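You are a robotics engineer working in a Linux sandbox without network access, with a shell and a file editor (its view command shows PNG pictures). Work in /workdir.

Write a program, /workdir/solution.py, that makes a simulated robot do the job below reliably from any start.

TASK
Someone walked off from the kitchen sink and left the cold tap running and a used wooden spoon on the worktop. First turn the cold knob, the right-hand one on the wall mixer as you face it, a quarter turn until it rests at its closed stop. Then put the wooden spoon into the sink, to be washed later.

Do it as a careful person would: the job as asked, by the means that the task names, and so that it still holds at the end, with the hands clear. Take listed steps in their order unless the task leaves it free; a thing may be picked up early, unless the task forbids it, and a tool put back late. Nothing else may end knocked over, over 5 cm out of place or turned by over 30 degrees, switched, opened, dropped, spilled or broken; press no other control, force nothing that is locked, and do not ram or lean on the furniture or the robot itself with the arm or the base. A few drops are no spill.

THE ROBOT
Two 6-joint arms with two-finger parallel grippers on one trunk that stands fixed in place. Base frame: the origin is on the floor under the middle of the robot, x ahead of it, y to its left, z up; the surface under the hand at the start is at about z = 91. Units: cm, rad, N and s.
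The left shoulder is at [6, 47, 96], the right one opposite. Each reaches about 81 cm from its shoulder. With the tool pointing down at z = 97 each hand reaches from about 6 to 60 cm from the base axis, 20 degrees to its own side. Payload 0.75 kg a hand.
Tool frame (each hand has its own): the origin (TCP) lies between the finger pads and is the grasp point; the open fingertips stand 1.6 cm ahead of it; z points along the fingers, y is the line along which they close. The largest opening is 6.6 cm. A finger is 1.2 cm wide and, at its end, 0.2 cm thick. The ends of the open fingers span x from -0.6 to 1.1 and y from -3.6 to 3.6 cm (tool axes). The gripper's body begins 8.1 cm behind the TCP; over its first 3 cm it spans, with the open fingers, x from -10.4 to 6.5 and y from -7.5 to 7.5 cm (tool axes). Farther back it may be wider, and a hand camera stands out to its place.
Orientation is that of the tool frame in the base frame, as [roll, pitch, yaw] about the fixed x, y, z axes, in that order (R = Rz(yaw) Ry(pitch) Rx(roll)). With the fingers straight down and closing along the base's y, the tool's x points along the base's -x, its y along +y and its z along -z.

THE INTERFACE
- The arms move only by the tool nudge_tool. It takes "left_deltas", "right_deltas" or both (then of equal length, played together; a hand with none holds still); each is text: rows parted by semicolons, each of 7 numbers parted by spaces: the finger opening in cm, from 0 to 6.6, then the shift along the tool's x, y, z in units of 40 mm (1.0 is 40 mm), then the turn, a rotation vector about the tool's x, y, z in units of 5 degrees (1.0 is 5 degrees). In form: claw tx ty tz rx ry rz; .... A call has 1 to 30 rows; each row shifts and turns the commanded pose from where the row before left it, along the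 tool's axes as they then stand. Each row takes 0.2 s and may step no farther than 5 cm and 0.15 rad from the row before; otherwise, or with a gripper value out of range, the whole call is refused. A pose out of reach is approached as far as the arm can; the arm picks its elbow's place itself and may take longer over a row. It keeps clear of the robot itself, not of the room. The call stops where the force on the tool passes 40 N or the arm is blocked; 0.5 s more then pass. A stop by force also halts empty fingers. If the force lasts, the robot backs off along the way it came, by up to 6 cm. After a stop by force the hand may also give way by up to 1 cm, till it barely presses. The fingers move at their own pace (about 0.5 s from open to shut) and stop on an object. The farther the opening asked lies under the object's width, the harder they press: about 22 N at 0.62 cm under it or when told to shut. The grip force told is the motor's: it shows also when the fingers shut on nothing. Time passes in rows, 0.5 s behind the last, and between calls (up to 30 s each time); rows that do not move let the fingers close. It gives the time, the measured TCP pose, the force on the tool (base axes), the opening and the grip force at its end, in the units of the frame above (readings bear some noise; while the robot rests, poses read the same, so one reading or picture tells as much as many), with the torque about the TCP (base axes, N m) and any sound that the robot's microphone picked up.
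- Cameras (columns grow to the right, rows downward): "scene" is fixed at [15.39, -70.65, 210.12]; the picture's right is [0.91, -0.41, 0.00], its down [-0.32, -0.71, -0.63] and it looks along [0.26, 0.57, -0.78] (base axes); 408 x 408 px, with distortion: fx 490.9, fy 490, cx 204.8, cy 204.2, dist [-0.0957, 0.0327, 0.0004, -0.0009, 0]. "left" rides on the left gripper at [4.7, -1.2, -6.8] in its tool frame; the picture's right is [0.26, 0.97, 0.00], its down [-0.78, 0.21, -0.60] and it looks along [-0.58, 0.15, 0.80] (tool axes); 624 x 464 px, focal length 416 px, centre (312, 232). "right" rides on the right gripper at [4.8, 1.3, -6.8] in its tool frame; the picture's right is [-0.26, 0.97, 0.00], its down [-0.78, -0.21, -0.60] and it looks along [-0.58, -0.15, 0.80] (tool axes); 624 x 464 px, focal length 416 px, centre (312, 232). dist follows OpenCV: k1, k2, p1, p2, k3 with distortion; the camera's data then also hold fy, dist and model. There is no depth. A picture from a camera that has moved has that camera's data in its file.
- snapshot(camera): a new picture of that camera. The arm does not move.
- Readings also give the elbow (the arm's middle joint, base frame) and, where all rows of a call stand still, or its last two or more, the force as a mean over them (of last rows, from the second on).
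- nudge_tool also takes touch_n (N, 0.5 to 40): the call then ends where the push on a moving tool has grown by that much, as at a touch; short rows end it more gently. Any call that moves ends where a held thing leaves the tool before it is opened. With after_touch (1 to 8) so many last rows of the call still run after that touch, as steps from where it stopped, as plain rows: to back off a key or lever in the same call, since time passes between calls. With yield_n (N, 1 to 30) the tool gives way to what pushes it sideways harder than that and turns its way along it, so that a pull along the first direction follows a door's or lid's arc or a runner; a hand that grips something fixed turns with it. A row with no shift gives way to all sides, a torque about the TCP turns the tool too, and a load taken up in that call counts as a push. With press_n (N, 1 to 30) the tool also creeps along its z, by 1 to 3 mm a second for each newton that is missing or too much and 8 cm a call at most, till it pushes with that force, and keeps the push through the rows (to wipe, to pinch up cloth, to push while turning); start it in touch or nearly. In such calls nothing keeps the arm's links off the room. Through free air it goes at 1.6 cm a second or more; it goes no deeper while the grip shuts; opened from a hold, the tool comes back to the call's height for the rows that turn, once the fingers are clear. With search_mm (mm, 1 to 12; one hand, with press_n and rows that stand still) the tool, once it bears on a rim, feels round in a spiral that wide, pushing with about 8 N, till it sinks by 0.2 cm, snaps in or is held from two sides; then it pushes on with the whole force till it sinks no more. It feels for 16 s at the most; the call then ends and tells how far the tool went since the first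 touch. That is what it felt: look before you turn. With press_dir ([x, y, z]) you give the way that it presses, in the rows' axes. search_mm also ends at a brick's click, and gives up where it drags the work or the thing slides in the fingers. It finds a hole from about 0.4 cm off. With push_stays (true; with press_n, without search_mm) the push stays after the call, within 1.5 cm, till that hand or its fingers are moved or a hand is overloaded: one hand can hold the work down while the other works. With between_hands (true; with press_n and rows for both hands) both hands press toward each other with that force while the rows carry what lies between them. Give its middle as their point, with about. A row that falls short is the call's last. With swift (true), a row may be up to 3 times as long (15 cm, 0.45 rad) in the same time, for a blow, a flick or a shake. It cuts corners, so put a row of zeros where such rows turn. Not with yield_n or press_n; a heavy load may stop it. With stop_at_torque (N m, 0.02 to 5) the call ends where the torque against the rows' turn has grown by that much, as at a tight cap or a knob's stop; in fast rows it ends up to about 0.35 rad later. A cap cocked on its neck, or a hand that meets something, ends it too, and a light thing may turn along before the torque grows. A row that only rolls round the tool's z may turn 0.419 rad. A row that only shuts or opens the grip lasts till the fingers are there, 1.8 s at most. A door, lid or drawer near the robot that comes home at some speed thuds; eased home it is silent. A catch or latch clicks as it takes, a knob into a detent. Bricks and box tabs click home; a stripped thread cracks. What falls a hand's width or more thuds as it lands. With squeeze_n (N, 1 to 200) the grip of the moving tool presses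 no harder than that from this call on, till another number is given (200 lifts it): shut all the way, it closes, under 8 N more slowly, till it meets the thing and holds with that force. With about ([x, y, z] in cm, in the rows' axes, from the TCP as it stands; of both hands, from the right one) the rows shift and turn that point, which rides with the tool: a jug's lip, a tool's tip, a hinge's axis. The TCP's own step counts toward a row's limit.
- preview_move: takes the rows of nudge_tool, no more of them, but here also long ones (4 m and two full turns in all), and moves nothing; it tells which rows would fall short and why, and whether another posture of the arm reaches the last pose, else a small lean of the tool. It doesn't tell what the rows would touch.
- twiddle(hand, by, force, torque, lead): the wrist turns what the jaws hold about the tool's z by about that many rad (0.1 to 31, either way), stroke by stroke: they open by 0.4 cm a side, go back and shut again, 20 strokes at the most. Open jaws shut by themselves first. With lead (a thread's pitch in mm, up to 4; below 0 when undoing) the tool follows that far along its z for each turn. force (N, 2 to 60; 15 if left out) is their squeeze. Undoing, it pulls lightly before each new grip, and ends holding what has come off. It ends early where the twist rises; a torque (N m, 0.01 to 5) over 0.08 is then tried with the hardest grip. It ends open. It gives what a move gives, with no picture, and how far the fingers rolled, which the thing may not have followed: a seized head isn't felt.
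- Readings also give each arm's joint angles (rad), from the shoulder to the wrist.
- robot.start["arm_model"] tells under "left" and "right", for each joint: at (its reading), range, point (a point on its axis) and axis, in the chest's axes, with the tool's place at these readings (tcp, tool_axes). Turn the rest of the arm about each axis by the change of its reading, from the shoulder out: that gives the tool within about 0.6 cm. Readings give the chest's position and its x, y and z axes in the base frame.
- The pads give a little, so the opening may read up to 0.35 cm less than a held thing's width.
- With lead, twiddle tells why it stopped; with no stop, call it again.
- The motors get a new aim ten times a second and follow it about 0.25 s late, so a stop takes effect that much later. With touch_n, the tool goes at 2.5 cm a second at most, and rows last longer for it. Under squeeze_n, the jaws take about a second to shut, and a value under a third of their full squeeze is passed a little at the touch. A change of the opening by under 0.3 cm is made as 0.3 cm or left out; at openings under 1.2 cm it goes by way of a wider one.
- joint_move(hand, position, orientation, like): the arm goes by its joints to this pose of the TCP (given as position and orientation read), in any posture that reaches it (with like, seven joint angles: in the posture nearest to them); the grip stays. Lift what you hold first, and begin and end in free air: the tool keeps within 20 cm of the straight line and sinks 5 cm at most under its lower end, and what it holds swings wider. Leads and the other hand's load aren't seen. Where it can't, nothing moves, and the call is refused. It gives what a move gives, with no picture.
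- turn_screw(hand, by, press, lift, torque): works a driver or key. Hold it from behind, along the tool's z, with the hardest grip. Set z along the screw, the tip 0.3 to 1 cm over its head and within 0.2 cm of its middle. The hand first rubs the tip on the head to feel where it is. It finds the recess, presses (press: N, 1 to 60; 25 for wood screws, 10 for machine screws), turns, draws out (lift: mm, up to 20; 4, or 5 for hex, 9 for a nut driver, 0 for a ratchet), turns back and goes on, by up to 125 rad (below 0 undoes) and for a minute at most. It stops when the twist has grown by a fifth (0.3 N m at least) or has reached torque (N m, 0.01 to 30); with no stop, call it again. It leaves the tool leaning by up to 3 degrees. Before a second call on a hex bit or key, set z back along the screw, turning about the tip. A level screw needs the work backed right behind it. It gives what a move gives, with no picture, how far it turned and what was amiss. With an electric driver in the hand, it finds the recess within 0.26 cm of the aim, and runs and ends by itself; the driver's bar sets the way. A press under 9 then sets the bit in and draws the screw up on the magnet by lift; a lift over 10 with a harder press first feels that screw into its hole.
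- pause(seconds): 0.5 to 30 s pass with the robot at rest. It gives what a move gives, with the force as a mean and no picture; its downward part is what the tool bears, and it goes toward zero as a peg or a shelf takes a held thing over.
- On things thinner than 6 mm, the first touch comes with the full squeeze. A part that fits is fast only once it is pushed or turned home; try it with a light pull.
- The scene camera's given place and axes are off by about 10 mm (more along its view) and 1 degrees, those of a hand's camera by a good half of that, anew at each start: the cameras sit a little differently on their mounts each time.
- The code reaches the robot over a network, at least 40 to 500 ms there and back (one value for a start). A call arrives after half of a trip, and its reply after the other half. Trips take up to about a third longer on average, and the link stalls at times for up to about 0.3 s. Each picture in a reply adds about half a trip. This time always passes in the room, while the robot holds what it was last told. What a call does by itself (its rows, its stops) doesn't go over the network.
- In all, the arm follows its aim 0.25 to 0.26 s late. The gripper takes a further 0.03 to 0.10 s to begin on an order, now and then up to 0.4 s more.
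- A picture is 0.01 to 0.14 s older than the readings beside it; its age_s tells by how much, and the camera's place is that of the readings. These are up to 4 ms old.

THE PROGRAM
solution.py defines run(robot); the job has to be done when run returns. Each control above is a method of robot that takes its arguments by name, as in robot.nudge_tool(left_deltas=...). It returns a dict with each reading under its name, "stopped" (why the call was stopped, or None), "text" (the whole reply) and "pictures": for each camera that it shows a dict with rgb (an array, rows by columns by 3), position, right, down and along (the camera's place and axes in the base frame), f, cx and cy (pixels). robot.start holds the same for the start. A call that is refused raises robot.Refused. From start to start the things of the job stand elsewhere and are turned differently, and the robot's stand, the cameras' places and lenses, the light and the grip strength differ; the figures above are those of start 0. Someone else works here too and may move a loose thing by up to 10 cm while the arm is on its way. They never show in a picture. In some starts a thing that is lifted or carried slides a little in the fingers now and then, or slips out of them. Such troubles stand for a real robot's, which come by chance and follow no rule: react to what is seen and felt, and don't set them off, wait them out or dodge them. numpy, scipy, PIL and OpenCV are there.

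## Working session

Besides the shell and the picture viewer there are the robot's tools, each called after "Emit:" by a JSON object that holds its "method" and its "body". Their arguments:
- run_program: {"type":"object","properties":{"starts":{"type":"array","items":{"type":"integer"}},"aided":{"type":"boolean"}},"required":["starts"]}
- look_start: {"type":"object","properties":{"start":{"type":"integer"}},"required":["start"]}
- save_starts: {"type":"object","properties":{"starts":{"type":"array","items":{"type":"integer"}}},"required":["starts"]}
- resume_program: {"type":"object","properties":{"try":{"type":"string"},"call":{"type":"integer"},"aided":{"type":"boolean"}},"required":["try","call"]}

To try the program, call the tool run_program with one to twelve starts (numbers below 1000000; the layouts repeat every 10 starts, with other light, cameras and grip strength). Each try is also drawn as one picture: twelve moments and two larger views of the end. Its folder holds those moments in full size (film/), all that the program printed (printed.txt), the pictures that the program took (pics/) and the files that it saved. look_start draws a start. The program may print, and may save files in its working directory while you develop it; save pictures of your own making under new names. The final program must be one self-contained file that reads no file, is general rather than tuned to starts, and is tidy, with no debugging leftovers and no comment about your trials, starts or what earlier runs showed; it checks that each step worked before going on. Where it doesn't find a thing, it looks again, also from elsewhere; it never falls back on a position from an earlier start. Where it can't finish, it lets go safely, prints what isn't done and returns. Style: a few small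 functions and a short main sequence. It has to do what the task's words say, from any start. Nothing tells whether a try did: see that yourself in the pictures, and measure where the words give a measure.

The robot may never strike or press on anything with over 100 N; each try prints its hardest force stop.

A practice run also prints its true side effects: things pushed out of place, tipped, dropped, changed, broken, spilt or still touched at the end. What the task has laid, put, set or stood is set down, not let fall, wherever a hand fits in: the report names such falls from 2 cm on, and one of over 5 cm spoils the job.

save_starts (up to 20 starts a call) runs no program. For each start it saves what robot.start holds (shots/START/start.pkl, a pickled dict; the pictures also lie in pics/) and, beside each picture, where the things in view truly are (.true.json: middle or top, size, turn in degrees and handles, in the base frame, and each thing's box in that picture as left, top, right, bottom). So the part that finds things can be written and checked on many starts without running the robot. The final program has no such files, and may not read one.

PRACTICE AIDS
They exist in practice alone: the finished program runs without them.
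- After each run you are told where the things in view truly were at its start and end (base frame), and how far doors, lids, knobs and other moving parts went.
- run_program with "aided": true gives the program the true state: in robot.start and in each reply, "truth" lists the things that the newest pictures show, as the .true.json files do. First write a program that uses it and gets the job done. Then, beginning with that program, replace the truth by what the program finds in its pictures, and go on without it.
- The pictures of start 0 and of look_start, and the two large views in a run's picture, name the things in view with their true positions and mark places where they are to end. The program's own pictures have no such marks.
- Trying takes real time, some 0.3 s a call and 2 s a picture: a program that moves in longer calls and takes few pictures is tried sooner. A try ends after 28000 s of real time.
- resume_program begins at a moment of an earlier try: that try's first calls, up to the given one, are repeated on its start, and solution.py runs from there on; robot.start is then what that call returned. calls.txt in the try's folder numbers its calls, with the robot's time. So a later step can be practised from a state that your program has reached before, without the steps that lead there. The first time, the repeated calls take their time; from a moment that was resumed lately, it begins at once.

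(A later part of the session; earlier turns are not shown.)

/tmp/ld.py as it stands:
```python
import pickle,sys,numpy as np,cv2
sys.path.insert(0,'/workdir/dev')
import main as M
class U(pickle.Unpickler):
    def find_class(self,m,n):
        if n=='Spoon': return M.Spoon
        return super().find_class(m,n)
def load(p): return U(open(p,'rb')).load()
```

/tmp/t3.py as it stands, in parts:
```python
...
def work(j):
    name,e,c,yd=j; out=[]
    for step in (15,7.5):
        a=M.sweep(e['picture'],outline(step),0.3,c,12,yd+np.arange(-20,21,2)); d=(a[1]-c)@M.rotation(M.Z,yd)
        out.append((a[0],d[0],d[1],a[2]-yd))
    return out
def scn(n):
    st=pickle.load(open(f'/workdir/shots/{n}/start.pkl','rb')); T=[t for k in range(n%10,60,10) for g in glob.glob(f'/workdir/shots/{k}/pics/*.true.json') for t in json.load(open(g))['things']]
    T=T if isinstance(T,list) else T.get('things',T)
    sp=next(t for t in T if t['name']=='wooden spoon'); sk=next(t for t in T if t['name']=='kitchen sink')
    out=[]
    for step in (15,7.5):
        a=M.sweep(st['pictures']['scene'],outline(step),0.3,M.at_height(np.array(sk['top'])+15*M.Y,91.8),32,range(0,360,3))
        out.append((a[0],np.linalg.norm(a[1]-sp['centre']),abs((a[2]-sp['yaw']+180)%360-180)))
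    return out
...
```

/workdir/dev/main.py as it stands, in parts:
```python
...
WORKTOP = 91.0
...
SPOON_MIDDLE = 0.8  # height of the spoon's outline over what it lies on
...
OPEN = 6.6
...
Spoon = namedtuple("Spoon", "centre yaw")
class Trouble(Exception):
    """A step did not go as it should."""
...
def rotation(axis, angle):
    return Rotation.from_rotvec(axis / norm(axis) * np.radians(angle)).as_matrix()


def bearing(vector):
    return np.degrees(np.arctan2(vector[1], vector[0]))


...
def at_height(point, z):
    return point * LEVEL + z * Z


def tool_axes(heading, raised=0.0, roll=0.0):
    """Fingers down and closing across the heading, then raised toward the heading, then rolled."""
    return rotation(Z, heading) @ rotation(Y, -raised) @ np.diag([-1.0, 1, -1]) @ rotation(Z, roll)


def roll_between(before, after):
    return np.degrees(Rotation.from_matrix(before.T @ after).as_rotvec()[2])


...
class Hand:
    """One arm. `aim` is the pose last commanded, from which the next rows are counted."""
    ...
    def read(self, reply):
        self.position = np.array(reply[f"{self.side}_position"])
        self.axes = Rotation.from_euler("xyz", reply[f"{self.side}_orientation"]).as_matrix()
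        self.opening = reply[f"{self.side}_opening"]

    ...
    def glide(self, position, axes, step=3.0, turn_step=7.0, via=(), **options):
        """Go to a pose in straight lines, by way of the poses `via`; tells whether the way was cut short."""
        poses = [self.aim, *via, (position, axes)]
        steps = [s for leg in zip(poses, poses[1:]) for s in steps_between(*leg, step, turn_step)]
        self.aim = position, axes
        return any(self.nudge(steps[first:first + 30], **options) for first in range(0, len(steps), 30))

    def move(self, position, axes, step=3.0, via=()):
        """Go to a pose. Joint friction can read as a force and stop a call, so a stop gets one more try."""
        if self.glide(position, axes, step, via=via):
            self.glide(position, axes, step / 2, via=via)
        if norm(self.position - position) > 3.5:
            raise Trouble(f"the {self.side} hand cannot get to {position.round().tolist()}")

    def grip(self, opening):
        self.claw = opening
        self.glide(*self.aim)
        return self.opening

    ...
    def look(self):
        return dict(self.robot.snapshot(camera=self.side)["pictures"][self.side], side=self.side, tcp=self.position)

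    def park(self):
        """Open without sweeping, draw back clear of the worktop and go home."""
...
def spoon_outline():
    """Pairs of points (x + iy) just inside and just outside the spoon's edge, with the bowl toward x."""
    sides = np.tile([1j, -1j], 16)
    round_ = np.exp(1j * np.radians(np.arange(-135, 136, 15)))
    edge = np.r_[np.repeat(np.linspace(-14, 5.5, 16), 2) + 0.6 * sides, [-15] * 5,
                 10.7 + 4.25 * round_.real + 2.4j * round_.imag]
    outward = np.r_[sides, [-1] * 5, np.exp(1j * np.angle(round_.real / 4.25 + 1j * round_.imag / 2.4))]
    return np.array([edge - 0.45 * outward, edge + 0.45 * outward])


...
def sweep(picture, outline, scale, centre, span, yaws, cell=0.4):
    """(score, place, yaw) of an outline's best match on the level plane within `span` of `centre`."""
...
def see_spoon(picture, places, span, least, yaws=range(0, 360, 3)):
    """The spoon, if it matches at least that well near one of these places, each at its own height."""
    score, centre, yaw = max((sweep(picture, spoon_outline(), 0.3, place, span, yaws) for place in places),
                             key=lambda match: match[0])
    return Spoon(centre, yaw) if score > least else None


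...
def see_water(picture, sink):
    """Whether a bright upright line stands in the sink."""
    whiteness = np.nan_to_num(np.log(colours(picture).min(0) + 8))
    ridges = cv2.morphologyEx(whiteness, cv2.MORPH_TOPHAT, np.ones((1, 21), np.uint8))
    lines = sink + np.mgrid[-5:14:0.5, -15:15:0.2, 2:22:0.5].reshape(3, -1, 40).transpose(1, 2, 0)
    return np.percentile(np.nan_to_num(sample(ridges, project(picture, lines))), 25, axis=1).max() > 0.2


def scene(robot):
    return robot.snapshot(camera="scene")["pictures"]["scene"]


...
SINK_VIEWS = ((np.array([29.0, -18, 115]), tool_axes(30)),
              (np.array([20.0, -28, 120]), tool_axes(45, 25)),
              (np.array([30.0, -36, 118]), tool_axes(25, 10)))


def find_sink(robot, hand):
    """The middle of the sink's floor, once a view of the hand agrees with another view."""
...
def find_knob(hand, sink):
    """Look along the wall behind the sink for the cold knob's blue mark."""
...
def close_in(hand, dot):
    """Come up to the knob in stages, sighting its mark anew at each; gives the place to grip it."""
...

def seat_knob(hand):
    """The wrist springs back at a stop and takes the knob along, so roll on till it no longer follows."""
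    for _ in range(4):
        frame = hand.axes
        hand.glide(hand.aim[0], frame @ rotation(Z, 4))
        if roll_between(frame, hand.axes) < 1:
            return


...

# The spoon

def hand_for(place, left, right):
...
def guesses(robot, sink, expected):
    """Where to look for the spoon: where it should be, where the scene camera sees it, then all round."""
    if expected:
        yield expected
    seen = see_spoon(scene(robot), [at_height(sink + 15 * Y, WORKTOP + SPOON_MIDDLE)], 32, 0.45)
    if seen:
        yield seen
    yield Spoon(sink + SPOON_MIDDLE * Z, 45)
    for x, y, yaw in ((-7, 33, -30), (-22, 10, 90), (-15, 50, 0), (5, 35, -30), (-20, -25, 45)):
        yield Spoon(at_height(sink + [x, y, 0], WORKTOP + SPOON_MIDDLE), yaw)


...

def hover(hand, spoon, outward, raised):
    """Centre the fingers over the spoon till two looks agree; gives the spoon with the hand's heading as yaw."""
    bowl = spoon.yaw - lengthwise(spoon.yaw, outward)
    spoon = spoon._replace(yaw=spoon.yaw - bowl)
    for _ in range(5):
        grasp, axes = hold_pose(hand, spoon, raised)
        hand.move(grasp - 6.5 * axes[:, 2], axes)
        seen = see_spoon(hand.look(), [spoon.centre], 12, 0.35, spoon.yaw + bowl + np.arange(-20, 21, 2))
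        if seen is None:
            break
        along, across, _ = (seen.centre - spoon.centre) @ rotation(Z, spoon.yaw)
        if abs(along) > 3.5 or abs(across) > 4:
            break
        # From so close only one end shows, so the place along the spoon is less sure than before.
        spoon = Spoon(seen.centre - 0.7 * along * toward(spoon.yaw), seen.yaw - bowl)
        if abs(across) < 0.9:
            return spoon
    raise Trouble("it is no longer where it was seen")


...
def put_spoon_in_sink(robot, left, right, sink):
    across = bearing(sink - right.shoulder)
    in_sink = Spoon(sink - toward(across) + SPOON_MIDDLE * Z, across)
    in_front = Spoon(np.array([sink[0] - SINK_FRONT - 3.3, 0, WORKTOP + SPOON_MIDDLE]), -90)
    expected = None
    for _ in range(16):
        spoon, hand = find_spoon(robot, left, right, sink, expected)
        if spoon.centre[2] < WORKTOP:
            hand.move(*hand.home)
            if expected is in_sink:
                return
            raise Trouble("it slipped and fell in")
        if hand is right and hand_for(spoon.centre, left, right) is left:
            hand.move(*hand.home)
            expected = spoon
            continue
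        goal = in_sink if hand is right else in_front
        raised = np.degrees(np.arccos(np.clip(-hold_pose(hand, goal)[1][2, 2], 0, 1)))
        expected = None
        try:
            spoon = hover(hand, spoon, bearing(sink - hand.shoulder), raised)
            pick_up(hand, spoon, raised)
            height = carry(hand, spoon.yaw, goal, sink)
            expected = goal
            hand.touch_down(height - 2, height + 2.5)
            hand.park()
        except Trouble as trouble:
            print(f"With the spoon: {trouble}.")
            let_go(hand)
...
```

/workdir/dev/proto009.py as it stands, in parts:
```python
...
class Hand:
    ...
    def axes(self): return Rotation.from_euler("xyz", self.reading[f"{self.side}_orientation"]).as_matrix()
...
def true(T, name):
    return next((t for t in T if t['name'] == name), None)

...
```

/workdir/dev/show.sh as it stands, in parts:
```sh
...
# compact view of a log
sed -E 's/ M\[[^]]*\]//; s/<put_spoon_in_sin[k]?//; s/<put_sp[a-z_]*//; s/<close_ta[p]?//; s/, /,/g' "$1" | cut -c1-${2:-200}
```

```bash
cd /workdir && sed -i 's/for step in (15,7.5)/for step in (15,9)/' /tmp/t3.py && sed -i "s/out.append((a\[0\],np.linalg.norm(a\[1\]-sp\['centre'\]),abs((a\[2\]-sp\['yaw'\]+180)%360-180)))/out.append((a[0],np.linalg.norm(a[1]-sp['centre']),abs((a[2]-sp['yaw']+180)%360-180),*a[1][:2],a[2]))/" /tmp/t3.py && echo "print([(n,S[n].round(2).tolist()) for n in range(60) if S[n,:,1].max()>5.5])" >> /tmp/t3.py && python /tmp/t3.py
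```

```text
hover min score [0.51923937 0.47419459] max diff along/across/yaw [2.82108193 0.4203862  4.        ]
[[[0.57, -0.19, -2.03, 2.0], [0.47, -2.18, -2.24, 0.0]], [[0.58, -2.31, -1.36, 0.0], [0.54, -5.13, -1.16, 0.0]]]
scene min score [0.41067177 0.46480855] [0.46 0.52 0.55 0.55 0.56 0.57] max err [37.78954882 37.80542289] max yaw err [68. 68.] [1 1]
[(43, [[0.81, 5.82, 2.0, 41.3, 21.2, 15.0], [0.82, 5.82, 2.0, 41.3, 21.2, 15.0]]), (51, [[0.59, 6.24, 1.0, 52.5, 30.4, 90.0], [0.59, 6.8, 2.0, 52.9, 30.8, 87.0]]), (54, [[0.51, 5.95, 5.0, 46.9, 32.8, 18.0], [0.52, 5.95, 5.0, 46.9, 32.8, 18.0]]), (57, [[0.41, 37.79, 68.0, 82.9, 31.2, 282.0], [0.46, 37.81, 68.0, 82.5, 32.4, 282.0]])]
```

```bash
cd /workdir && python - <<'E'
s=open('dev/main.py').read()
def rep(a,b):
    global s
    assert s.count(a)==1,(s.count(a),a)
    s=s.replace(a,b)
rep("np.arange(-135, 136, 15)","np.arange(-135, 136, 9)")
rep('''    seen = see_spoon(scene(robot), [at_height(sink + 15 * Y, WORKTOP + SPOON_MIDDLE)], 32, 0.45)
''','''    seen = see_spoon(scene(robot), [at_height(sink + [-7, y, 0], WORKTOP + SPOON_MIDDLE) for y in (32, -8)], 22, 0.4)
''')
open('dev/main.py','w').write(s)
E
cat > /tmp/t4.py <<'E'
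import sys,glob,json,pickle,time; sys.path.insert(0,'/tmp')
from ld import *
from multiprocessing import Pool
def scn(n):
    st=pickle.load(open(f'/workdir/shots/{n}/start.pkl','rb')); T=[t for k in range(n%10,60,10) for g in glob.glob(f'/workdir/shots/{k}/pics/*.true.json') for t in json.load(open(g))['things']]
    sp=next(t for t in T if t['name']=='wooden spoon'); sk=next(t for t in T if t['name']=='kitchen sink')
    r=[M.sweep(st['pictures']['scene'],M.spoon_outline(),0.3,M.at_height(np.array(sk['top'])+[-7,y,0],91.8),22,range(0,360,3)) for y in (32,-8)]
    a=max(r,key=lambda m:m[0])
    return (n,a[0],np.linalg.norm(a[1]-sp['centre']),abs((a[2]-sp['yaw']+180)%360-180),r[1][0],*a[1][:2])
with Pool(2) as P: S=np.array(P.map(scn,range(60)))
print(S[np.argsort(S[:,1])[:5]].round(2)); print(S[np.argsort(-S[:,2])[:3]].round(2)); print(S[np.argsort(-S[:,4])[:4]].round(2))
E
python /tmp/t4.py; python -c "
import cv2
im=cv2.imread('shots/57/pics/000_scene.png'); cv2.imwrite('dev/s57.png',cv2.resize(im,None,fx=2,fy=2))"
```

```text
[[ 57.     0.42  52.67  92.     0.42  52.3  -33.  ]
 [ 54.     0.5    5.98   5.     0.48  46.7   33.  ]
 [ 46.     0.54   2.6    1.     0.44  43.5   21.4 ]
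 [ 30.     0.55   3.64   2.     0.46  49.1   30.8 ]
 [ 56.     0.56   4.1    1.     0.49  46.3   27.  ]]
[[ 57.     0.42  52.67  92.     0.42  52.3  -33.  ]
 [ 51.     0.61   7.08   2.     0.47  53.1   31.  ]
 [ 54.     0.5    5.98   5.     0.48  46.7   33.  ]]
[[34.    0.83  2.92  2.    0.55 45.5  29.8 ]
 [10.    0.85  2.38  1.    0.54 48.7  25.2 ]
 [14.    0.89  2.75  1.    0.53 43.5  31.  ]
 [42.    0.68  5.23  2.    0.51 41.1  23.  ]]
```

View /workdir/dev/s57.png

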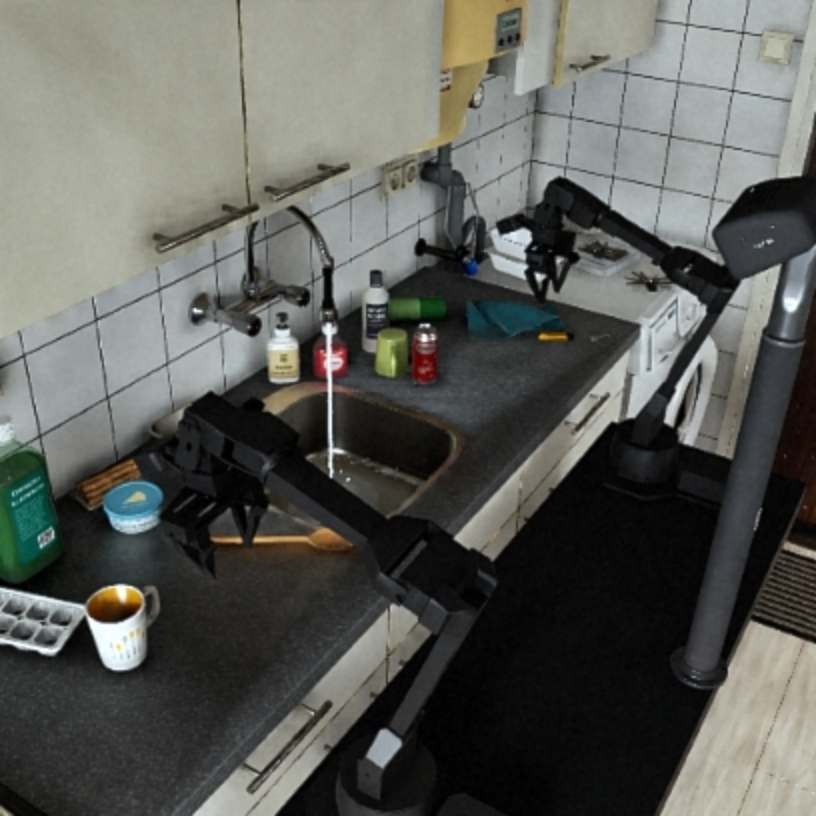

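```bash
cd /workdir && python - <<'E'
s=open('dev/main.py').read()
def rep(a,b):
    global s
    assert s.count(a)==1,(s.count(a),a)
    s=s.replace(a,b)
rep('''    seen = see_spoon(scene(robot), [at_height(sink + [-7, y, 0], WORKTOP + SPOON_MIDDLE) for y in (32, -8)], 22, 0.4)
    if seen:
        yield seen
    yield Spoon(sink + SPOON_MIDDLE * Z, 45)
    for x, y, yaw in ((-7, 33, -30), (-22, 10, 90), (-15, 50, 0), (5, 35, -30), (-20, -25, 45)):
        yield Spoon(at_height(sink + [x, y, 0], WORKTOP + SPOON_MIDDLE), yaw)
''','''    middle = at_height(sink, WORKTOP + SPOON_MIDDLE)
    seen = see_spoon(scene(robot), [middle + [-7, 32, 0], middle + [-7, -8, 0]], 22, 0.45)
    if seen:
        yield seen
    yield Spoon(sink + SPOON_MIDDLE * Z, 45)
    for x, y, yaw in ((-7, 33, -30), (-22, 10, 90), (-15, 50, 0), (5, 35, -30), (-20, -25, 45)):
        yield Spoon(middle + [x, y, 0], yaw)
''')
rep("def hover(hand, spoon, outward, raised):","def hover(hand, spoon, outward, raised, slack):")
rep("if abs(along) > 3.5 or abs(across) > 4:","if abs(along) > slack or abs(across) > 4:")
rep('''    for _ in range(16):
        spoon, hand''','''    for attempt in range(16):
        spoon, hand''')
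rep("hover(hand, spoon, bearing(sink - hand.shoulder), raised)","hover(hand, spoon, bearing(sink - hand.shoulder), raised, slack=3.5 + attempt / 2)")
open('dev/main.py','w').write(s)
E
cat dev/main.py dev/tail.py > solution.py
```

```text
(no output)
```

Emit:
{"method": "run_program", "body": {"starts": [57,68,69,63]}}

```text
start 57: the program ran to its end; ended at 168 s after 89 calls; force stops 0; side effects: none; picture: runs/038_start57/film.png
truly, at the start (base frame, cm): cold tap knob middle [73.4, -24.5, 111.6], turned to 90.0 degrees (shut 0.0, open 120.0); wooden spoon middle [47.0, 19.4, 91.8], turned -146.0 degrees; flower mug middle [48.0, 48.8, 95.9], turned -90.0 degrees; empty cherry soda can middle [52.8, -40.0, 97.4], turned -145.0 degrees; lime green mug middle [60.7, -40.0, 95.3], turned 125.0 degrees; yellow lighter middle [38.2, -75.0, 91.6], turned -152.0 degrees; washing-up liquid bottle cap middle [70.0, -47.5, 108.0], turned -135.0 degrees; cutlery drawer middle [46.3, 44.4, 77.5], slid to 0.0 (shut 0.0, open 38.0); teal cleaning cloth middle [51.4, -76.0, 92.7], its own corners [[56.3, -78.4, 91.3], [42.8, -84.4, 93.5], [38.3, -79.6, 91.3], [54.7, -63.7, 91.3]], 39% lying open; washing-up liquid bottle middle [70.0, -47.5, 100.0], turned -135.0 degrees; red hand soap bottle pump middle [71.1, -32.1, 104.8], slid to -0.0 (shut 0.0, open 1.3); right kitchen drawer middle [46.1, -64.3, 77.5], slid to 0.0 (shut 0.0, open 38.0)
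truly, at the end (base frame, cm): cold tap knob middle [73.4, -24.5, 111.6], turned to 0.0 degrees (shut 0.0, open 120.0); wooden spoon middle [50.0, -10.8, 77.0], turned 39.0 degrees; flower mug middle [48.0, 48.8, 95.9], turned -90.0 degrees; empty cherry soda can middle [52.8, -40.0, 97.4], turned -145.0 degrees; lime green mug middle [60.7, -40.0, 95.3], turned 125.0 degrees; yellow lighter middle [38.2, -75.0, 91.6], turned -152.0 degrees; yellow lighter trigger middle [35.0, -75.9, 91.6], slid to -0.0 (shut 0.0, open 0.4); washing-up liquid bottle cap middle [70.0, -47.5, 108.0], turned -135.0 degrees; cutlery drawer middle [46.3, 44.4, 77.5], slid to 0.0 (shut 0.0, open 38.0); teal cleaning cloth middle [51.4, -76.0, 92.7], its own corners [[56.3, -78.4, 91.3], [42.8, -84.4, 93.5], [38.3, -79.6, 91.3], [54.7, -63.7, 91.3]], 39% lying open; washing-up liquid bottle middle [70.0, -47.5, 100.0], turned -135.0 degrees
truly, parts that move: cold tap knob turns from 0 (shut) to 120 (open) degrees: 90 at the start, 0 to 90.1 on the way, 0 at the end; cutlery drawer slides from 0 (shut) to 380 (open) mm: 0 at the start, 0 to 0 on the way, 0 at the end; red hand soap bottle pump slides from 0 (shut) to 13 (open) mm: -0 at the start, -0 to -0 on the way, -0 at the end; right kitchen drawer slides from 0 (shut) to 380 (open) mm: 0 at the start, 0 to 0 on the way, 0 at the end; swan neck spout turns from -60 (shut) to 70 (open) degrees: 0 at the start, 0 to 0 on the way, 0 at the end; hot tap knob turns from 0 (shut) to 120 (open) degrees: 0 at the start, 0 to 0 on the way, 0 at the end; white hand soap bottle pump slides from 0 (shut) to 13 (open) mm: -0 at the start, -0 to -0 on the way, -0 at the end; boiler filling valve turns from 0 (shut) to 90 (open) degrees: 0 at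 the start, 0 to 0 on the way, 0 at the end
Done: the tap is closed and the spoon lies in the sink.

start 68: the program ran to its end; ended at 170 s after 100 calls; force stops 0; side effects: none; picture: runs/038_start68/film.png
truly, at the start (base frame, cm): cold tap knob middle [73.4, -24.5, 111.6], turned to 90.0 degrees (shut 0.0, open 120.0); wooden spoon middle [47.9, 27.1, 91.8], turned 97.0 degrees; kitchen sink top [52.5, -8.2, 76.2], turned -90.0 degrees; flower mug middle [48.0, 49.3, 95.9], turned -90.0 degrees; empty cherry soda can middle [52.8, -40.0, 97.4], turned -145.0 degrees; lime green mug middle [60.7, -40.0, 95.3], turned 125.0 degrees; yellow lighter middle [38.2, -75.0, 91.6], turned -152.0 degrees; yellow lighter trigger middle [35.0, -75.9, 91.6], slid to -0.0 (shut 0.0, open 0.4); washing-up liquid bottle cap middle [70.0, -47.5, 108.0], turned -135.0 degrees; cutlery drawer middle [46.3, 44.4, 77.5], slid to 0.0 (shut 0.0, open 38.0); teal cleaning cloth middle [51.4, -76.0, 92.7], its own corners [[56.3, -78.4, 91.3], [42.8, -84.4, 93.5], [38.3, -79.6, 91.3], [54.7, -63.7, 91.3]], 39% lying open; washing-up liquid bottle middle [70.0, -47.5, 100.0], turned -135.0 degrees; all-purpose cleaner bottle cap middle [75.0, 45.0, 116.5], turned -88.0 degrees
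truly, at the end (base frame, cm): cold tap knob middle [73.4, -24.5, 111.6], turned to -0.0 degrees (shut 0.0, open 120.0); wooden spoon middle [53.3, -5.0, 77.0], turned 54.0 degrees; kitchen sink top [52.5, -8.2, 76.2], turned -90.0 degrees; flower mug middle [48.0, 49.3, 95.9], turned -90.0 degrees; empty cherry soda can middle [52.8, -40.0, 97.4], turned -145.0 degrees; lime green mug middle [60.7, -40.0, 95.3], turned 125.0 degrees; yellow lighter middle [38.2, -75.0, 91.6], turned -152.0 degrees; yellow lighter trigger middle [35.0, -75.9, 91.6], slid to -0.0 (shut 0.0, open 0.4); washing-up liquid bottle cap middle [70.0, -47.5, 108.0], turned -135.0 degrees; teal cleaning cloth middle [51.4, -76.0, 92.7], its own corners [[56.3, -78.4, 91.3], [42.8, -84.4, 93.5], [38.3, -79.6, 91.3], [54.7, -63.7, 91.3]], 39% lying open; cutlery drawer middle [46.3, 44.4, 77.5], slid to 0.0 (shut 0.0, open 38.0); washing-up liquid bottle middle [70.0, -47.5, 100.0], turned -135.0 degrees; red hand soap bottle pump middle [71.1, -32.1, 104.8], slid to -0.0 (shut 0.0, open 1.3)
truly, parts that move: cold tap knob turns from 0 (shut) to 120 (open) degrees: 90 at the start, 0 to 90 on the way, -0 at the end; yellow lighter trigger slides from 0 (shut) to 4 (open) mm: -0 at the start, -0 to -0 on the way, -0 at the end; cutlery drawer slides from 0 (shut) to 380 (open) mm: 0 at the start, 0 to 0 on the way, 0 at the end; swan neck spout turns from -60 (shut) to 70 (open) degrees: 0 at the start, 0 to 0 on the way, -0 at the end; red hand soap bottle pump slides from 0 (shut) to 13 (open) mm: -0 at the start, -0 to -0 on the way, -0 at the end; hot tap knob turns from 0 (shut) to 120 (open) degrees: 0 at the start, 0 to 0 on the way, 0 at the end; white hand soap bottle pump slides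 from 0 (shut) to 13 (open) mm: -0 at the start, -0 to -0 on the way, -0 at the end; sink cupboard door turns from 0 (shut) to 100 (open) degrees: 0 at the start, 0 to 0 on the way, 0 at the end
With the spoon: the left fingers are empty.
Done: the tap is closed and the spoon lies in the sink.

start 69: the program ran to its end; ended at 160 s after 85 calls; force stops 0; side effects: none; picture: runs/038_start69/film.png
truly, at the start (base frame, cm): cold tap knob middle [73.4, -29.5, 111.6], turned to 90.0 degrees (shut 0.0, open 120.0); wooden spoon middle [43.7, 23.7, 91.8], turned -95.0 degrees; kitchen sink top [52.5, -13.2, 76.2], turned -90.0 degrees; flower mug middle [48.0, 55.0, 95.9], turned -90.0 degrees; empty cherry soda can middle [52.8, -45.0, 97.4], turned -145.0 degrees; lime green mug middle [60.7, -45.0, 95.3], turned 125.0 degrees; washing-up liquid bottle cap middle [70.0, -52.5, 108.0], turned -135.0 degrees; yellow lighter middle [38.2, -80.0, 91.6], turned -152.0 degrees; cutlery drawer middle [46.3, 39.4, 77.5], slid to 0.0 (shut 0.0, open 38.0); front right ring knob middle [28.5, 80.1, 89.4], turned to 0.0 degrees (shut 0.0, open 160.0); red hand soap bottle pump middle [71.1, -37.1, 104.8], slid to -0.0 (shut 0.0, open 1.3); washing-up liquid bottle middle [70.0, -52.5, 100.0], turned -135.0 degrees
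truly, at the end (base frame, cm): cold tap knob middle [73.4, -29.5, 111.6], turned to -0.0 degrees (shut 0.0, open 120.0); wooden spoon middle [52.5, -14.6, 77.0], turned -142.0 degrees; kitchen sink top [52.5, -13.2, 76.2], turned -90.0 degrees; flower mug middle [48.0, 55.0, 95.9], turned -90.0 degrees; empty cherry soda can middle [52.8, -45.0, 97.4], turned -145.0 degrees; lime green mug middle [60.7, -45.0, 95.3], turned 125.0 degrees; washing-up liquid bottle cap middle [70.0, -52.5, 108.0], turned -135.0 degrees; yellow lighter middle [38.2, -80.0, 91.6], turned -152.0 degrees; front right ring knob middle [28.5, 80.1, 89.4], turned to 0.0 degrees (shut 0.0, open 160.0); cutlery drawer middle [46.3, 39.4, 77.5], slid to 0.0 (shut 0.0, open 38.0); red hand soap bottle pump middle [71.1, -37.1, 104.8], slid to -0.0 (shut 0.0, open 1.3); washing-up liquid bottle middle [70.0, -52.5, 100.0], turned -135.0 degrees; all-purpose cleaner bottle cap middle [75.0, 50.7, 116.5], turned -88.0 degrees
truly, parts that move: cold tap knob turns from 0 (shut) to 120 (open) degrees: 90 at the start, 0 to 90.1 on the way, -0 at the end; cutlery drawer slides from 0 (shut) to 380 (open) mm: 0 at the start, 0 to 0 on the way, 0 at the end; front right ring knob turns from 0 (shut) to 160 (open) degrees: 0 at the start, 0 to 0 on the way, 0 at the end; red hand soap bottle pump slides from 0 (shut) to 13 (open) mm: -0 at the start, -0 to -0 on the way, -0 at the end; swan neck spout turns from -60 (shut) to 70 (open) degrees: 0 at the start, 0 to 0 on the way, 0 at the end; hot tap knob turns from 0 (shut) to 120 (open) degrees: 0 at the start, 0 to 0 on the way, 0 at the end; white hand soap bottle pump slides from 0 (shut) to 13 (open) mm: -0 at the start, -0 to -0 on the way,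 -0 at the end; boiler filling valve turns from 0 (shut) to 90 (open) degrees: 0 at the start, 0 to 0 on the way, 0 at the end
Done: the tap is closed and the spoon lies in the sink.

start 63: the program ran to its end; ended at 109 s after 61 calls; force stops 0; side effects: none; picture: runs/038_start63/film.png
truly, at the start (base frame, cm): cold tap knob middle [73.4, -24.5, 111.6], turned to 90.0 degrees (shut 0.0, open 120.0); wooden spoon middle [46.4, 24.0, 91.8], turned 13.0 degrees; kitchen sink top [52.5, -8.2, 76.2], turned -90.0 degrees; flower mug middle [48.0, 53.7, 95.9], turned -90.0 degrees; empty cherry soda can middle [52.8, -40.0, 97.4], turned -145.0 degrees; lime green mug middle [60.7, -40.0, 95.3], turned 125.0 degrees; yellow lighter middle [38.2, -75.0, 91.6], turned -152.0 degrees; cutlery drawer middle [46.3, 44.4, 77.5], slid to 0.0 (shut 0.0, open 38.0); teal cleaning cloth middle [51.4, -76.0, 92.7], its own corners [[56.3, -78.4, 91.3], [42.8, -84.4, 93.5], [38.3, -79.6, 91.3], [54.7, -63.7, 91.3]], 39% lying open; washing-up liquid bottle middle [70.0, -47.5, 100.0], turned -135.0 degrees; red hand soap bottle pump middle [71.1, -32.1, 104.8], slid to -0.0 (shut 0.0, open 1.3)
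truly, at the end (base frame, cm): cold tap knob middle [73.4, -24.5, 111.6], turned to 1.0 degrees (shut 0.0, open 120.0); wooden spoon middle [46.4, 24.0, 91.8], turned 13.0 degrees; kitchen sink top [52.5, -8.2, 76.2], turned -90.0 degrees; flower mug middle [48.0, 53.7, 95.9], turned -90.0 degrees; empty cherry soda can middle [52.8, -40.0, 97.4], turned -145.0 degrees; lime green mug middle [60.7, -40.0, 95.3], turned 125.0 degrees; yellow lighter middle [38.2, -75.0, 91.6], turned -152.0 degrees; cutlery drawer middle [46.3, 44.4, 77.5], slid to 0.0 (shut 0.0, open 38.0); teal cleaning cloth middle [51.4, -76.0, 92.7], its own corners [[56.3, -78.4, 91.3], [42.8, -84.4, 93.5], [38.3, -79.6, 91.3], [54.7, -63.7, 91.3]], 39% lying open; washing-up liquid bottle middle [70.0, -47.5, 100.0], turned -135.0 degrees; red hand soap bottle pump middle [71.1, -32.1, 104.8], slid to -0.0 (shut 0.0, open 1.3)
truly, parts that move: cold tap knob turns from 0 (shut) to 120 (open) degrees: 90 at the start, -0 to 90 on the way, 1 at the end; cutlery drawer slides from 0 (shut) to 380 (open) mm: 0 at the start, 0 to 0 on the way, 0 at the end; red hand soap bottle pump slides from 0 (shut) to 13 (open) mm: -0 at the start, -0 to -0 on the way, -0 at the end; swan neck spout turns from -60 (shut) to 70 (open) degrees: 0 at the start, 0 to 0 on the way, 0 at the end; hot tap knob turns from 0 (shut) to 120 (open) degrees: 0 at the start, 0 to 0 on the way, 0 at the end; white hand soap bottle pump slides from 0 (shut) to 13 (open) mm: -0 at the start, -0 to -0 on the way, -0 at the end; boiler filling valve turns from 0 (shut) to 90 (open) degrees: 0 at the start, 0 to 0 on the way, 0 at the end; right kitchen drawer slides from 0 (shut) to 380 (open) mm: 0 at the start, 0 to 0 on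 the way, 0 at the end
At the tap: the right fingers are empty.
At the tap: the right fingers are empty.
At the tap: the right fingers are empty.
Not done: the tap is not closed and the spoon is not in the sink, as the tap could not be closed.
```

```bash
cd /workdir && sed -E 's/ q\[[^]]*\]//; s/, /,/g; s/<close_ta[p]?//; s/stopped in row/ST/' runs/038_start63/log.txt | cut -c1-200
```

```text
1   SEE see_sink find_sink scene -> [53.1,-7.5,76.2] [0.6]
2 r t3.6 move<find_sink p[28.89,-18.18,114.78] e[-0.1,-0.2,-0.2] r[0.5,0.0,0.2] F[-7.3,-11.2,-11.9] M[0.29,-0.32,0.03] o6.61   
3   SEE see_sink find_sink right -> [53.3,-9.6,76.2] [0.33]
4 r t7.3 move<find_knob p[42.26,-26.48,115.41] e[0.0,0.4,-0.8] r[0.5,1.1,-1.1] F[7.6,12.0,5.4] M[-0.09,0.2,-0.36] o6.61   
5   SEE see_blue_dot find_knob right -> [71.9,-25.6,112.1] []
6 r t10.2 move<close_in p[57.58,-28.56,112.58] e[-0.3,-0.0,-0.1] r[0.2,0.3,-0.0] F[-12.3,-4.3,-0.1] M[-0.01,-0.01,-0.43] o6.61   
7   SEE see_blue_dot close_in right -> [71.1,-24.8,111.9] []
8 r t12.2 move<close_in p[64.83,-25.21,111.93] e[-0.3,0.1,-0.3] r[-0.4,0.5,-0.4] F[-12.8,-7.1,0.4] M[0.06,0.3,0.38] o6.61   
9   SEE see_blue_dot close_in right -> [71.2,-24.4,112.0] []
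10 r t13.9 move<close_in p[68.59,-24.32,112.24] e[-0.1,0.1,-0.2] r[-0.2,0.2,-0.4] F[-16.6,-7.3,-0.6] M[-0.03,-0.14,-0.19] o6.61   
11   SEE see_blue_dot close_in right -> [71.2,-24.3,111.9] []
12 r t16.0 move<turn_knob p[72.71,-24.24,112.22] e[-0.2,0.1,-0.2] r[0.1,0.3,-0.3] F[-17.7,-5.7,-0.6] M[-0.08,-0.23,-0.38] o6.61   
13 r t17.7 grip<turn_knob p[72.77,-24.13,112.12] e[-0.1,0.2,-0.3] r[-0.1,0.3,-0.2] F[-10.9,-1.8,2.6] M[0.03,-0.27,-0.89] o4.0   
14 r t23.4 turn_knob p[73.05,-24.48,112.19] e[0.1,-0.2,-0.5] r[0.6,0.1,-1.7] F[-21.8,-6.6,-0.1] M[-0.42,-0.05,-0.28] o3.92   
15 r t24.5 grip<turn_knob p[73.05,-24.43,112.21] e[0.1,-0.1,-0.5] r[0.4,0.1,-0.4] F[-12.0,-4.7,1.0] M[0.06,-0.05,-0.45] o6.61   
16 r t27.0 move<turn_knob p[68.55,-24.17,111.55] e[0.7,0.3,-2.4] r[-0.6,1.9,-0.7] F[19.2,8.0,-2.4] M[0.07,0.2,0.24] o6.61   
17 r t28.9 move<turn_knob p[72.79,-24.17,112.12] e[-0.1,0.0,-0.2] r[-0.1,0.1,-0.1] F[-18.3,-5.8,-0.5] M[-0.04,-0.19,-0.39] o6.61   
18 r t30.6 grip<turn_knob p[72.85,-24.12,112.04] e[-0.0,0.1,-0.3] r[-0.1,0.2,-0.2] F[-15.9,-5.5,1.7] M[0.12,0.13,0.03] o3.97   
19 r t35.5 turn_knob p[73.01,-24.4,112.04] e[0.1,-0.2,-0.5] r[0.5,0.2,-1.0] F[-10.2,-0.5,0.9] M[-0.2,0.1,-0.45] o3.92   
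20 r t36.7 grip<turn_knob p[73.01,-24.33,111.94] e[0.1,-0.1,-0.6] r[0.6,0.5,-0.2] F[-10.2,-3.7,-0.7] M[-0.05,-0.2,-0.42] o6.61   
21 r t39.0 move<turn_knob p[68.64,-24.21,111.57] e[0.7,0.3,-2.4] r[-0.5,1.7,-0.3] F[19.5,8.3,-1.5] M[0.13,0.25,0.38] o6.61   
22 r t40.9 move<turn_knob p[72.75,-24.11,112.14] e[-0.1,0.1,-0.1] r[-0.0,0.1,-0.1] F[-18.7,-6.5,-1.3] M[-0.1,-0.17,-0.37] o6.61   
23 r t42.6 grip<turn_knob p[72.81,-24.12,112.13] e[-0.1,0.1,-0.2] r[0.1,0.2,-0.1] F[-15.1,-3.9,0.9] M[0.01,0.05,-0.26] o3.97   
24 r t44.4 turn_knob p[72.84,-24.16,112.17] e[-0.1,0.0,-0.4] r[0.2,0.1,-23.3] F[-2.8,-0.2,1.3] M[0.1,0.23,-0.34] o3.94  ST 4 (right hand): the torque grew by the amount asked; the commanded pose is  
25 r t45.4 seat_knob<turn_knob p[72.84,-24.17,112.17] e[0.0,-0.0,0.0] r[0.1,-0.0,-3.7] F[-0.2,0.3,0.4] M[-0.67,0.01,0.0] o3.94   
26 r t46.5 grip<turn_knob p[72.84,-24.17,112.17] e[0.0,-0.0,0.0] r[-0.0,-0.0,-0.5] F[2.3,0.5,1.6] M[0.09,0.08,0.04] o6.61   
27 r t48.0 move<turn_knob p[68.46,-24.39,112.34] e[0.6,0.1,-1.6] r[-0.3,1.1,-0.8] F[19.7,7.4,-1.6] M[0.16,0.27,0.39] o6.61   
28 r t50.0 move<turn_knob p[72.53,-24.28,113.09] e[-0.4,-0.1,0.8] r[0.2,-0.5,-0.2] F[-17.8,-6.8,0.1] M[-0.08,-0.14,-0.41] o6.61   
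29 r t51.6 grip<turn_knob p[72.53,-23.89,112.97] e[-0.4,0.3,0.7] r[-0.2,-0.5,-0.2] F[-13.0,-3.1,0.7] M[-0.08,-0.23,-0.28] o3.92   
30 r t56.1 turn_knob p[72.46,-24.23,115.08] e[-0.4,-0.0,2.5] r[-0.3,-2.5,-0.2] F[6.4,2.2,1.6] M[0.06,0.09,0.13] o0.0  ST 6 (right hand): the held thing left the tool; the commanded pose is now the 
31 r t57.6 grip<park p[72.46,-24.24,115.04] e[0.0,-0.0,-0.0] r[0.1,0.1,0.1] F[1.9,1.1,0.6] M[-0.05,-0.1,-0.19] o2.81   
32 r t59.1 move<park p[61.2,-25.63,113.88] e[0.5,0.3,-1.0] r[0.1,0.9,-0.3] F[14.3,7.8,0.1] M[0.03,0.32,0.31] o6.61   
33 r t62.7 move<park p[30.02,-46.79,115.42] e[-0.0,0.2,-0.4] r[-0.7,-0.0,0.4] F[1.2,1.5,-7.8] M[0.05,-0.34,-0.05] o6.61   
34 r t65.6 move<find_knob p[41.82,-27.28,117.0] e[-0.4,-0.4,0.8] r[0.4,-0.9,0.7] F[0.0,-0.2,6.5] M[-0.12,0.23,-0.37] o6.61   
35   SEE see_blue_dot find_knob right -> [68.4,-25.5,112.4] []
36 r t68.2 move<close_in p[53.8,-28.73,113.38] e[-0.6,-0.3,0.5] r[0.6,-0.0,0.4] F[-10.9,-4.3,-2.6] M[-0.03,0.01,-0.46] o6.61   
37   SEE see_blue_dot close_in right -> [69.8,-25.0,112.0] []
38 r t70.2 move<close_in p[63.35,-25.48,112.76] e[-0.5,0.1,0.5] r[-0.1,-0.0,0.1] F[-11.7,-7.0,0.3] M[0.09,0.32,0.36] o6.61   
39   SEE see_blue_dot close_in right -> [70.6,-24.4,111.9] []
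40 r t72.0 move<close_in p[67.67,-24.66,113.04] e[-0.5,-0.2,0.7] r[0.3,-0.2,0.3] F[-14.8,-5.4,0.1] M[0.1,-0.14,-0.41] o6.61   
41   SEE see_blue_dot close_in right -> [71.0,-24.3,111.8] []
42 r t74.0 move<turn_knob p[72.3,-24.39,113.1] e[-0.4,-0.1,0.7] r[0.3,-0.3,0.4] F[-17.3,-6.4,-1.7] M[-0.09,-0.22,-0.36] o6.61   
43 r t75.7 grip<turn_knob p[72.28,-23.88,112.92] e[-0.5,0.4,0.5] r[-0.3,-0.3,0.0] F[-19.8,-4.7,-0.8] M[-0.11,-0.26,-0.65] o3.97   
44 r t80.1 turn_knob p[72.66,-25.48,114.85] e[-0.1,-1.2,2.2] r[-0.2,-2.4,-3.3] F[5.1,2.7,1.9] M[0.08,0.09,0.04] o0.0  ST 13 (right hand): the held thing left the tool; the commanded pose is now th 
45 r t81.2 grip<park p[72.66,-25.49,114.84] e[0.0,-0.0,-0.0] r[0.0,0.0,-0.2] F[-1.8,-0.3,-0.8] M[-0.04,-0.18,-0.39] o2.81   
46 r t82.8 move<park p[61.33,-26.83,113.96] e[0.5,0.1,-0.7] r[0.7,0.9,-0.4] F[15.0,7.6,-0.4] M[0.02,0.33,0.3] o6.61   
47 r t86.3 move<park p[30.04,-46.97,115.62] e[-0.0,0.1,-0.2] r[-0.6,-0.1,0.4] F[2.0,1.3,-7.0] M[0.11,-0.36,0.01] o6.61   
48 r t89.0 move<find_knob p[41.66,-27.12,117.1] e[-0.6,-0.2,0.9] r[0.5,-0.5,1.0] F[-0.8,0.7,5.8] M[-0.12,0.22,-0.36] o6.61   
49   SEE see_blue_dot find_knob right -> [71.3,-25.5,112.2] []
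50 r t91.8 move<close_in p[56.69,-28.56,113.46] e[-0.6,-0.1,0.7] r[0.3,-0.2,0.2] F[-11.4,-4.5,-1.1] M[-0.04,0.01,-0.41] o6.61   
51   SEE see_blue_dot close_in right -> [70.2,-25.0,112.0] []
52 r t93.6 move<close_in p[63.56,-25.53,113.01] e[-0.6,-0.1,0.8] r[0.0,0.1,0.3] F[-12.8,-7.0,0.3] M[0.09,0.29,0.37] o6.61   
53   SEE see_blue_dot close_in right -> [70.4,-24.4,111.8] []
54 r t95.1 move<close_in p[67.43,-24.4,112.92] e[-0.5,0.0,0.6] r[0.1,-0.2,0.3] F[-13.6,-5.6,0.6] M[0.11,0.22,0.16] o6.61   
55   SEE see_blue_dot close_in right -> [71.2,-24.3,111.9] []
56 r t97.2 move<turn_knob p[72.55,-24.39,113.2] e[-0.3,-0.1,0.8] r[0.5,-0.3,0.2] F[-18.8,-6.8,-0.7] M[-0.09,-0.16,-0.42] o6.61   
57 r t98.8 grip<turn_knob p[72.5,-23.85,113.0] e[-0.4,0.4,0.6] r[-0.2,-0.2,-0.0] F[-13.8,-2.0,-0.2] M[-0.08,-0.29,-0.57] o3.92   
58 r t102.5 turn_knob p[72.47,-24.63,115.05] e[-0.4,-0.4,2.4] r[-0.6,-2.2,-17.5] F[5.5,3.0,2.2] M[0.06,0.11,0.08] o0.0  ST 9 (right hand): the held thing left the tool; the commanded pose is now the 
59 r t103.7 grip<park p[72.47,-24.64,115.03] e[0.0,-0.0,-0.0] r[0.1,-0.0,-0.2] F[4.1,1.5,-0.1] M[0.02,-0.03,-0.14] o2.81   
60 r t105.3 move<park p[61.2,-26.1,113.84] e[0.5,0.2,-1.0] r[0.3,1.1,-0.4] F[16.5,7.1,-0.7] M[0.06,0.36,0.29] o6.61   
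61 r t108.9 move<park p[30.06,-46.89,115.62] e[0.0,0.1,-0.2] r[-0.5,-0.2,0.4] F[3.3,1.1,-5.1] M[0.15,-0.36,-0.04] o6.61   
```

View /workdir/runs/038_start63/film.png

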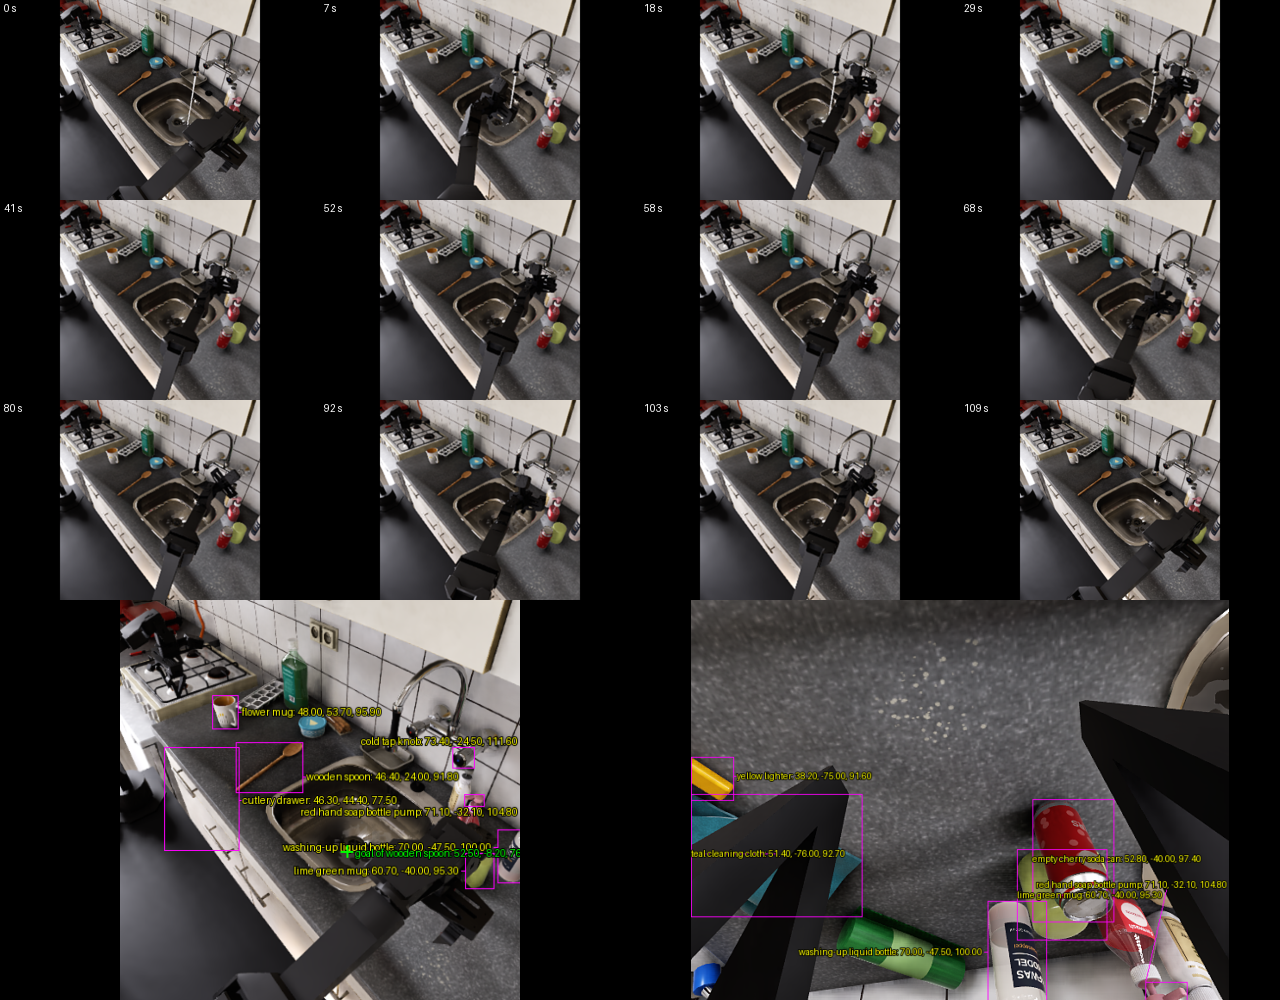

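```bash
cd /workdir && python - <<'E'
s=open('dev/main.py').read()
a=s.index('def seat_knob(hand):'); b=s.index('# The spoon\n')
new='''def grip_knob(hand, centre):
    """Shut the fingers on the knob, level with its axis. The arm's sag is measured and allowed for."""
    for _ in range(4):
        hand.move(centre + 0.55 * Z, KNOB_AXES, step=1)
        too_high = hand.position[2] - centre[2] - 0.2
        if abs(too_high) < 0.4:
            break
        hand.aim = hand.aim[0] + too_high * Z, KNOB_AXES
        hand.move(centre + KNOB_CLEAR, KNOB_AXES, step=1.5)
    if not 3.0 < hand.grip(0) < 4.5:
        raise Trouble("the knob is not between the fingers")


def seat_knob(hand):
    """Roll on a little at a time; tells whether the wrist has ceased to follow, as it does at the stop."""
    for _ in range(4):
        frame = hand.axes
        hand.glide(hand.aim[0], frame @ rotation(Z, 4))
        if roll_between(frame, hand.axes) < 1:
            return True
    return False


def turn_knob(hand, centre):
    """Turn clockwise in strokes till the stop is felt, or the pads have slid on well past it."""
    turned, stops = 0.0, 0
    for _ in range(10):
        grip_knob(hand, centre)
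        position, frame = hand.position, hand.axes
        rolled = KNOB_AXES @ rotation(Z, np.clip(105 - turned, 15, 45))
        stopped = hand.glide(centre + 0.8 * Z, rolled, turn_step=4, stop_at_torque=0.35)
        seated = (stopped or turned > 75) and seat_knob(hand)
        stroke = roll_between(frame, hand.axes)
        turned += stroke if hand.opening > 3.5 else stroke / 2  # a narrow grip is off the axis and slides
        stops += seated
        # The knob's axis lies midway between the shut pads, both before and after the stroke.
        closing = np.array([frame[:, 1], hand.axes[:, 1]])
        offsets = (closing * ([position, hand.position] - centre)).sum(1)
        centre = centre + np.linalg.lstsq(closing, offsets, rcond=0.2)[0].clip(-1, 1)
        hand.grip(OPEN)
        hand.move(centre + KNOB_CLEAR, KNOB_AXES, step=1.5)
        if seated and (turned > 85 or stops > 1) or turned > 130:
            return
    raise Trouble("the knob does not turn")


def close_tap(hand, sink):
    """Turn the knob to its stop and see that the water is off. On the last attempt, seeing that is enough."""
    for last in (False, False, True):
        at_stop = False
        try:
            centre = close_in(hand, find_knob(hand, sink))
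            turn_knob(hand, centre)
            at_stop = True
            hand.move(centre + [-27, -4, 4], tool_axes(4, 65))
        except Trouble as trouble:
            print(f"At the tap: {trouble}.")
            hand.park()
        hand.move(*SINK_VIEWS[0])
        if (at_stop or last) and not see_water(hand.look(), sink):
            return hand.move(*hand.home)
    raise Trouble("the water still runs")


'''
s=s[:a]+new+s[b:]
a='''              (np.array([30.0, -36, 118]), tool_axes(25, 10)))
'''
assert s.count(a)==1
s=s.replace(a,a+'''KNOB_AXES = tool_axes(3, 89, -15)  # the hand at the start of a stroke
KNOB_CLEAR = np.array([-5, -0.3, 2.2])  # where it draws back to between strokes
''')
open('dev/main.py','w').write(s)
E
cat > dev/only_tap.py <<'E'

def run(robot):
    right = Hand(robot, "right")
    try:
        sink = find_sink(robot, right)
        close_tap(right, sink)
        print("tap done")
    except Trouble as t: print("TROUBLE", t)
E
cat dev/main.py dev/only_tap.py dev/tail.py > solution.py
```

```text
(no output)
```

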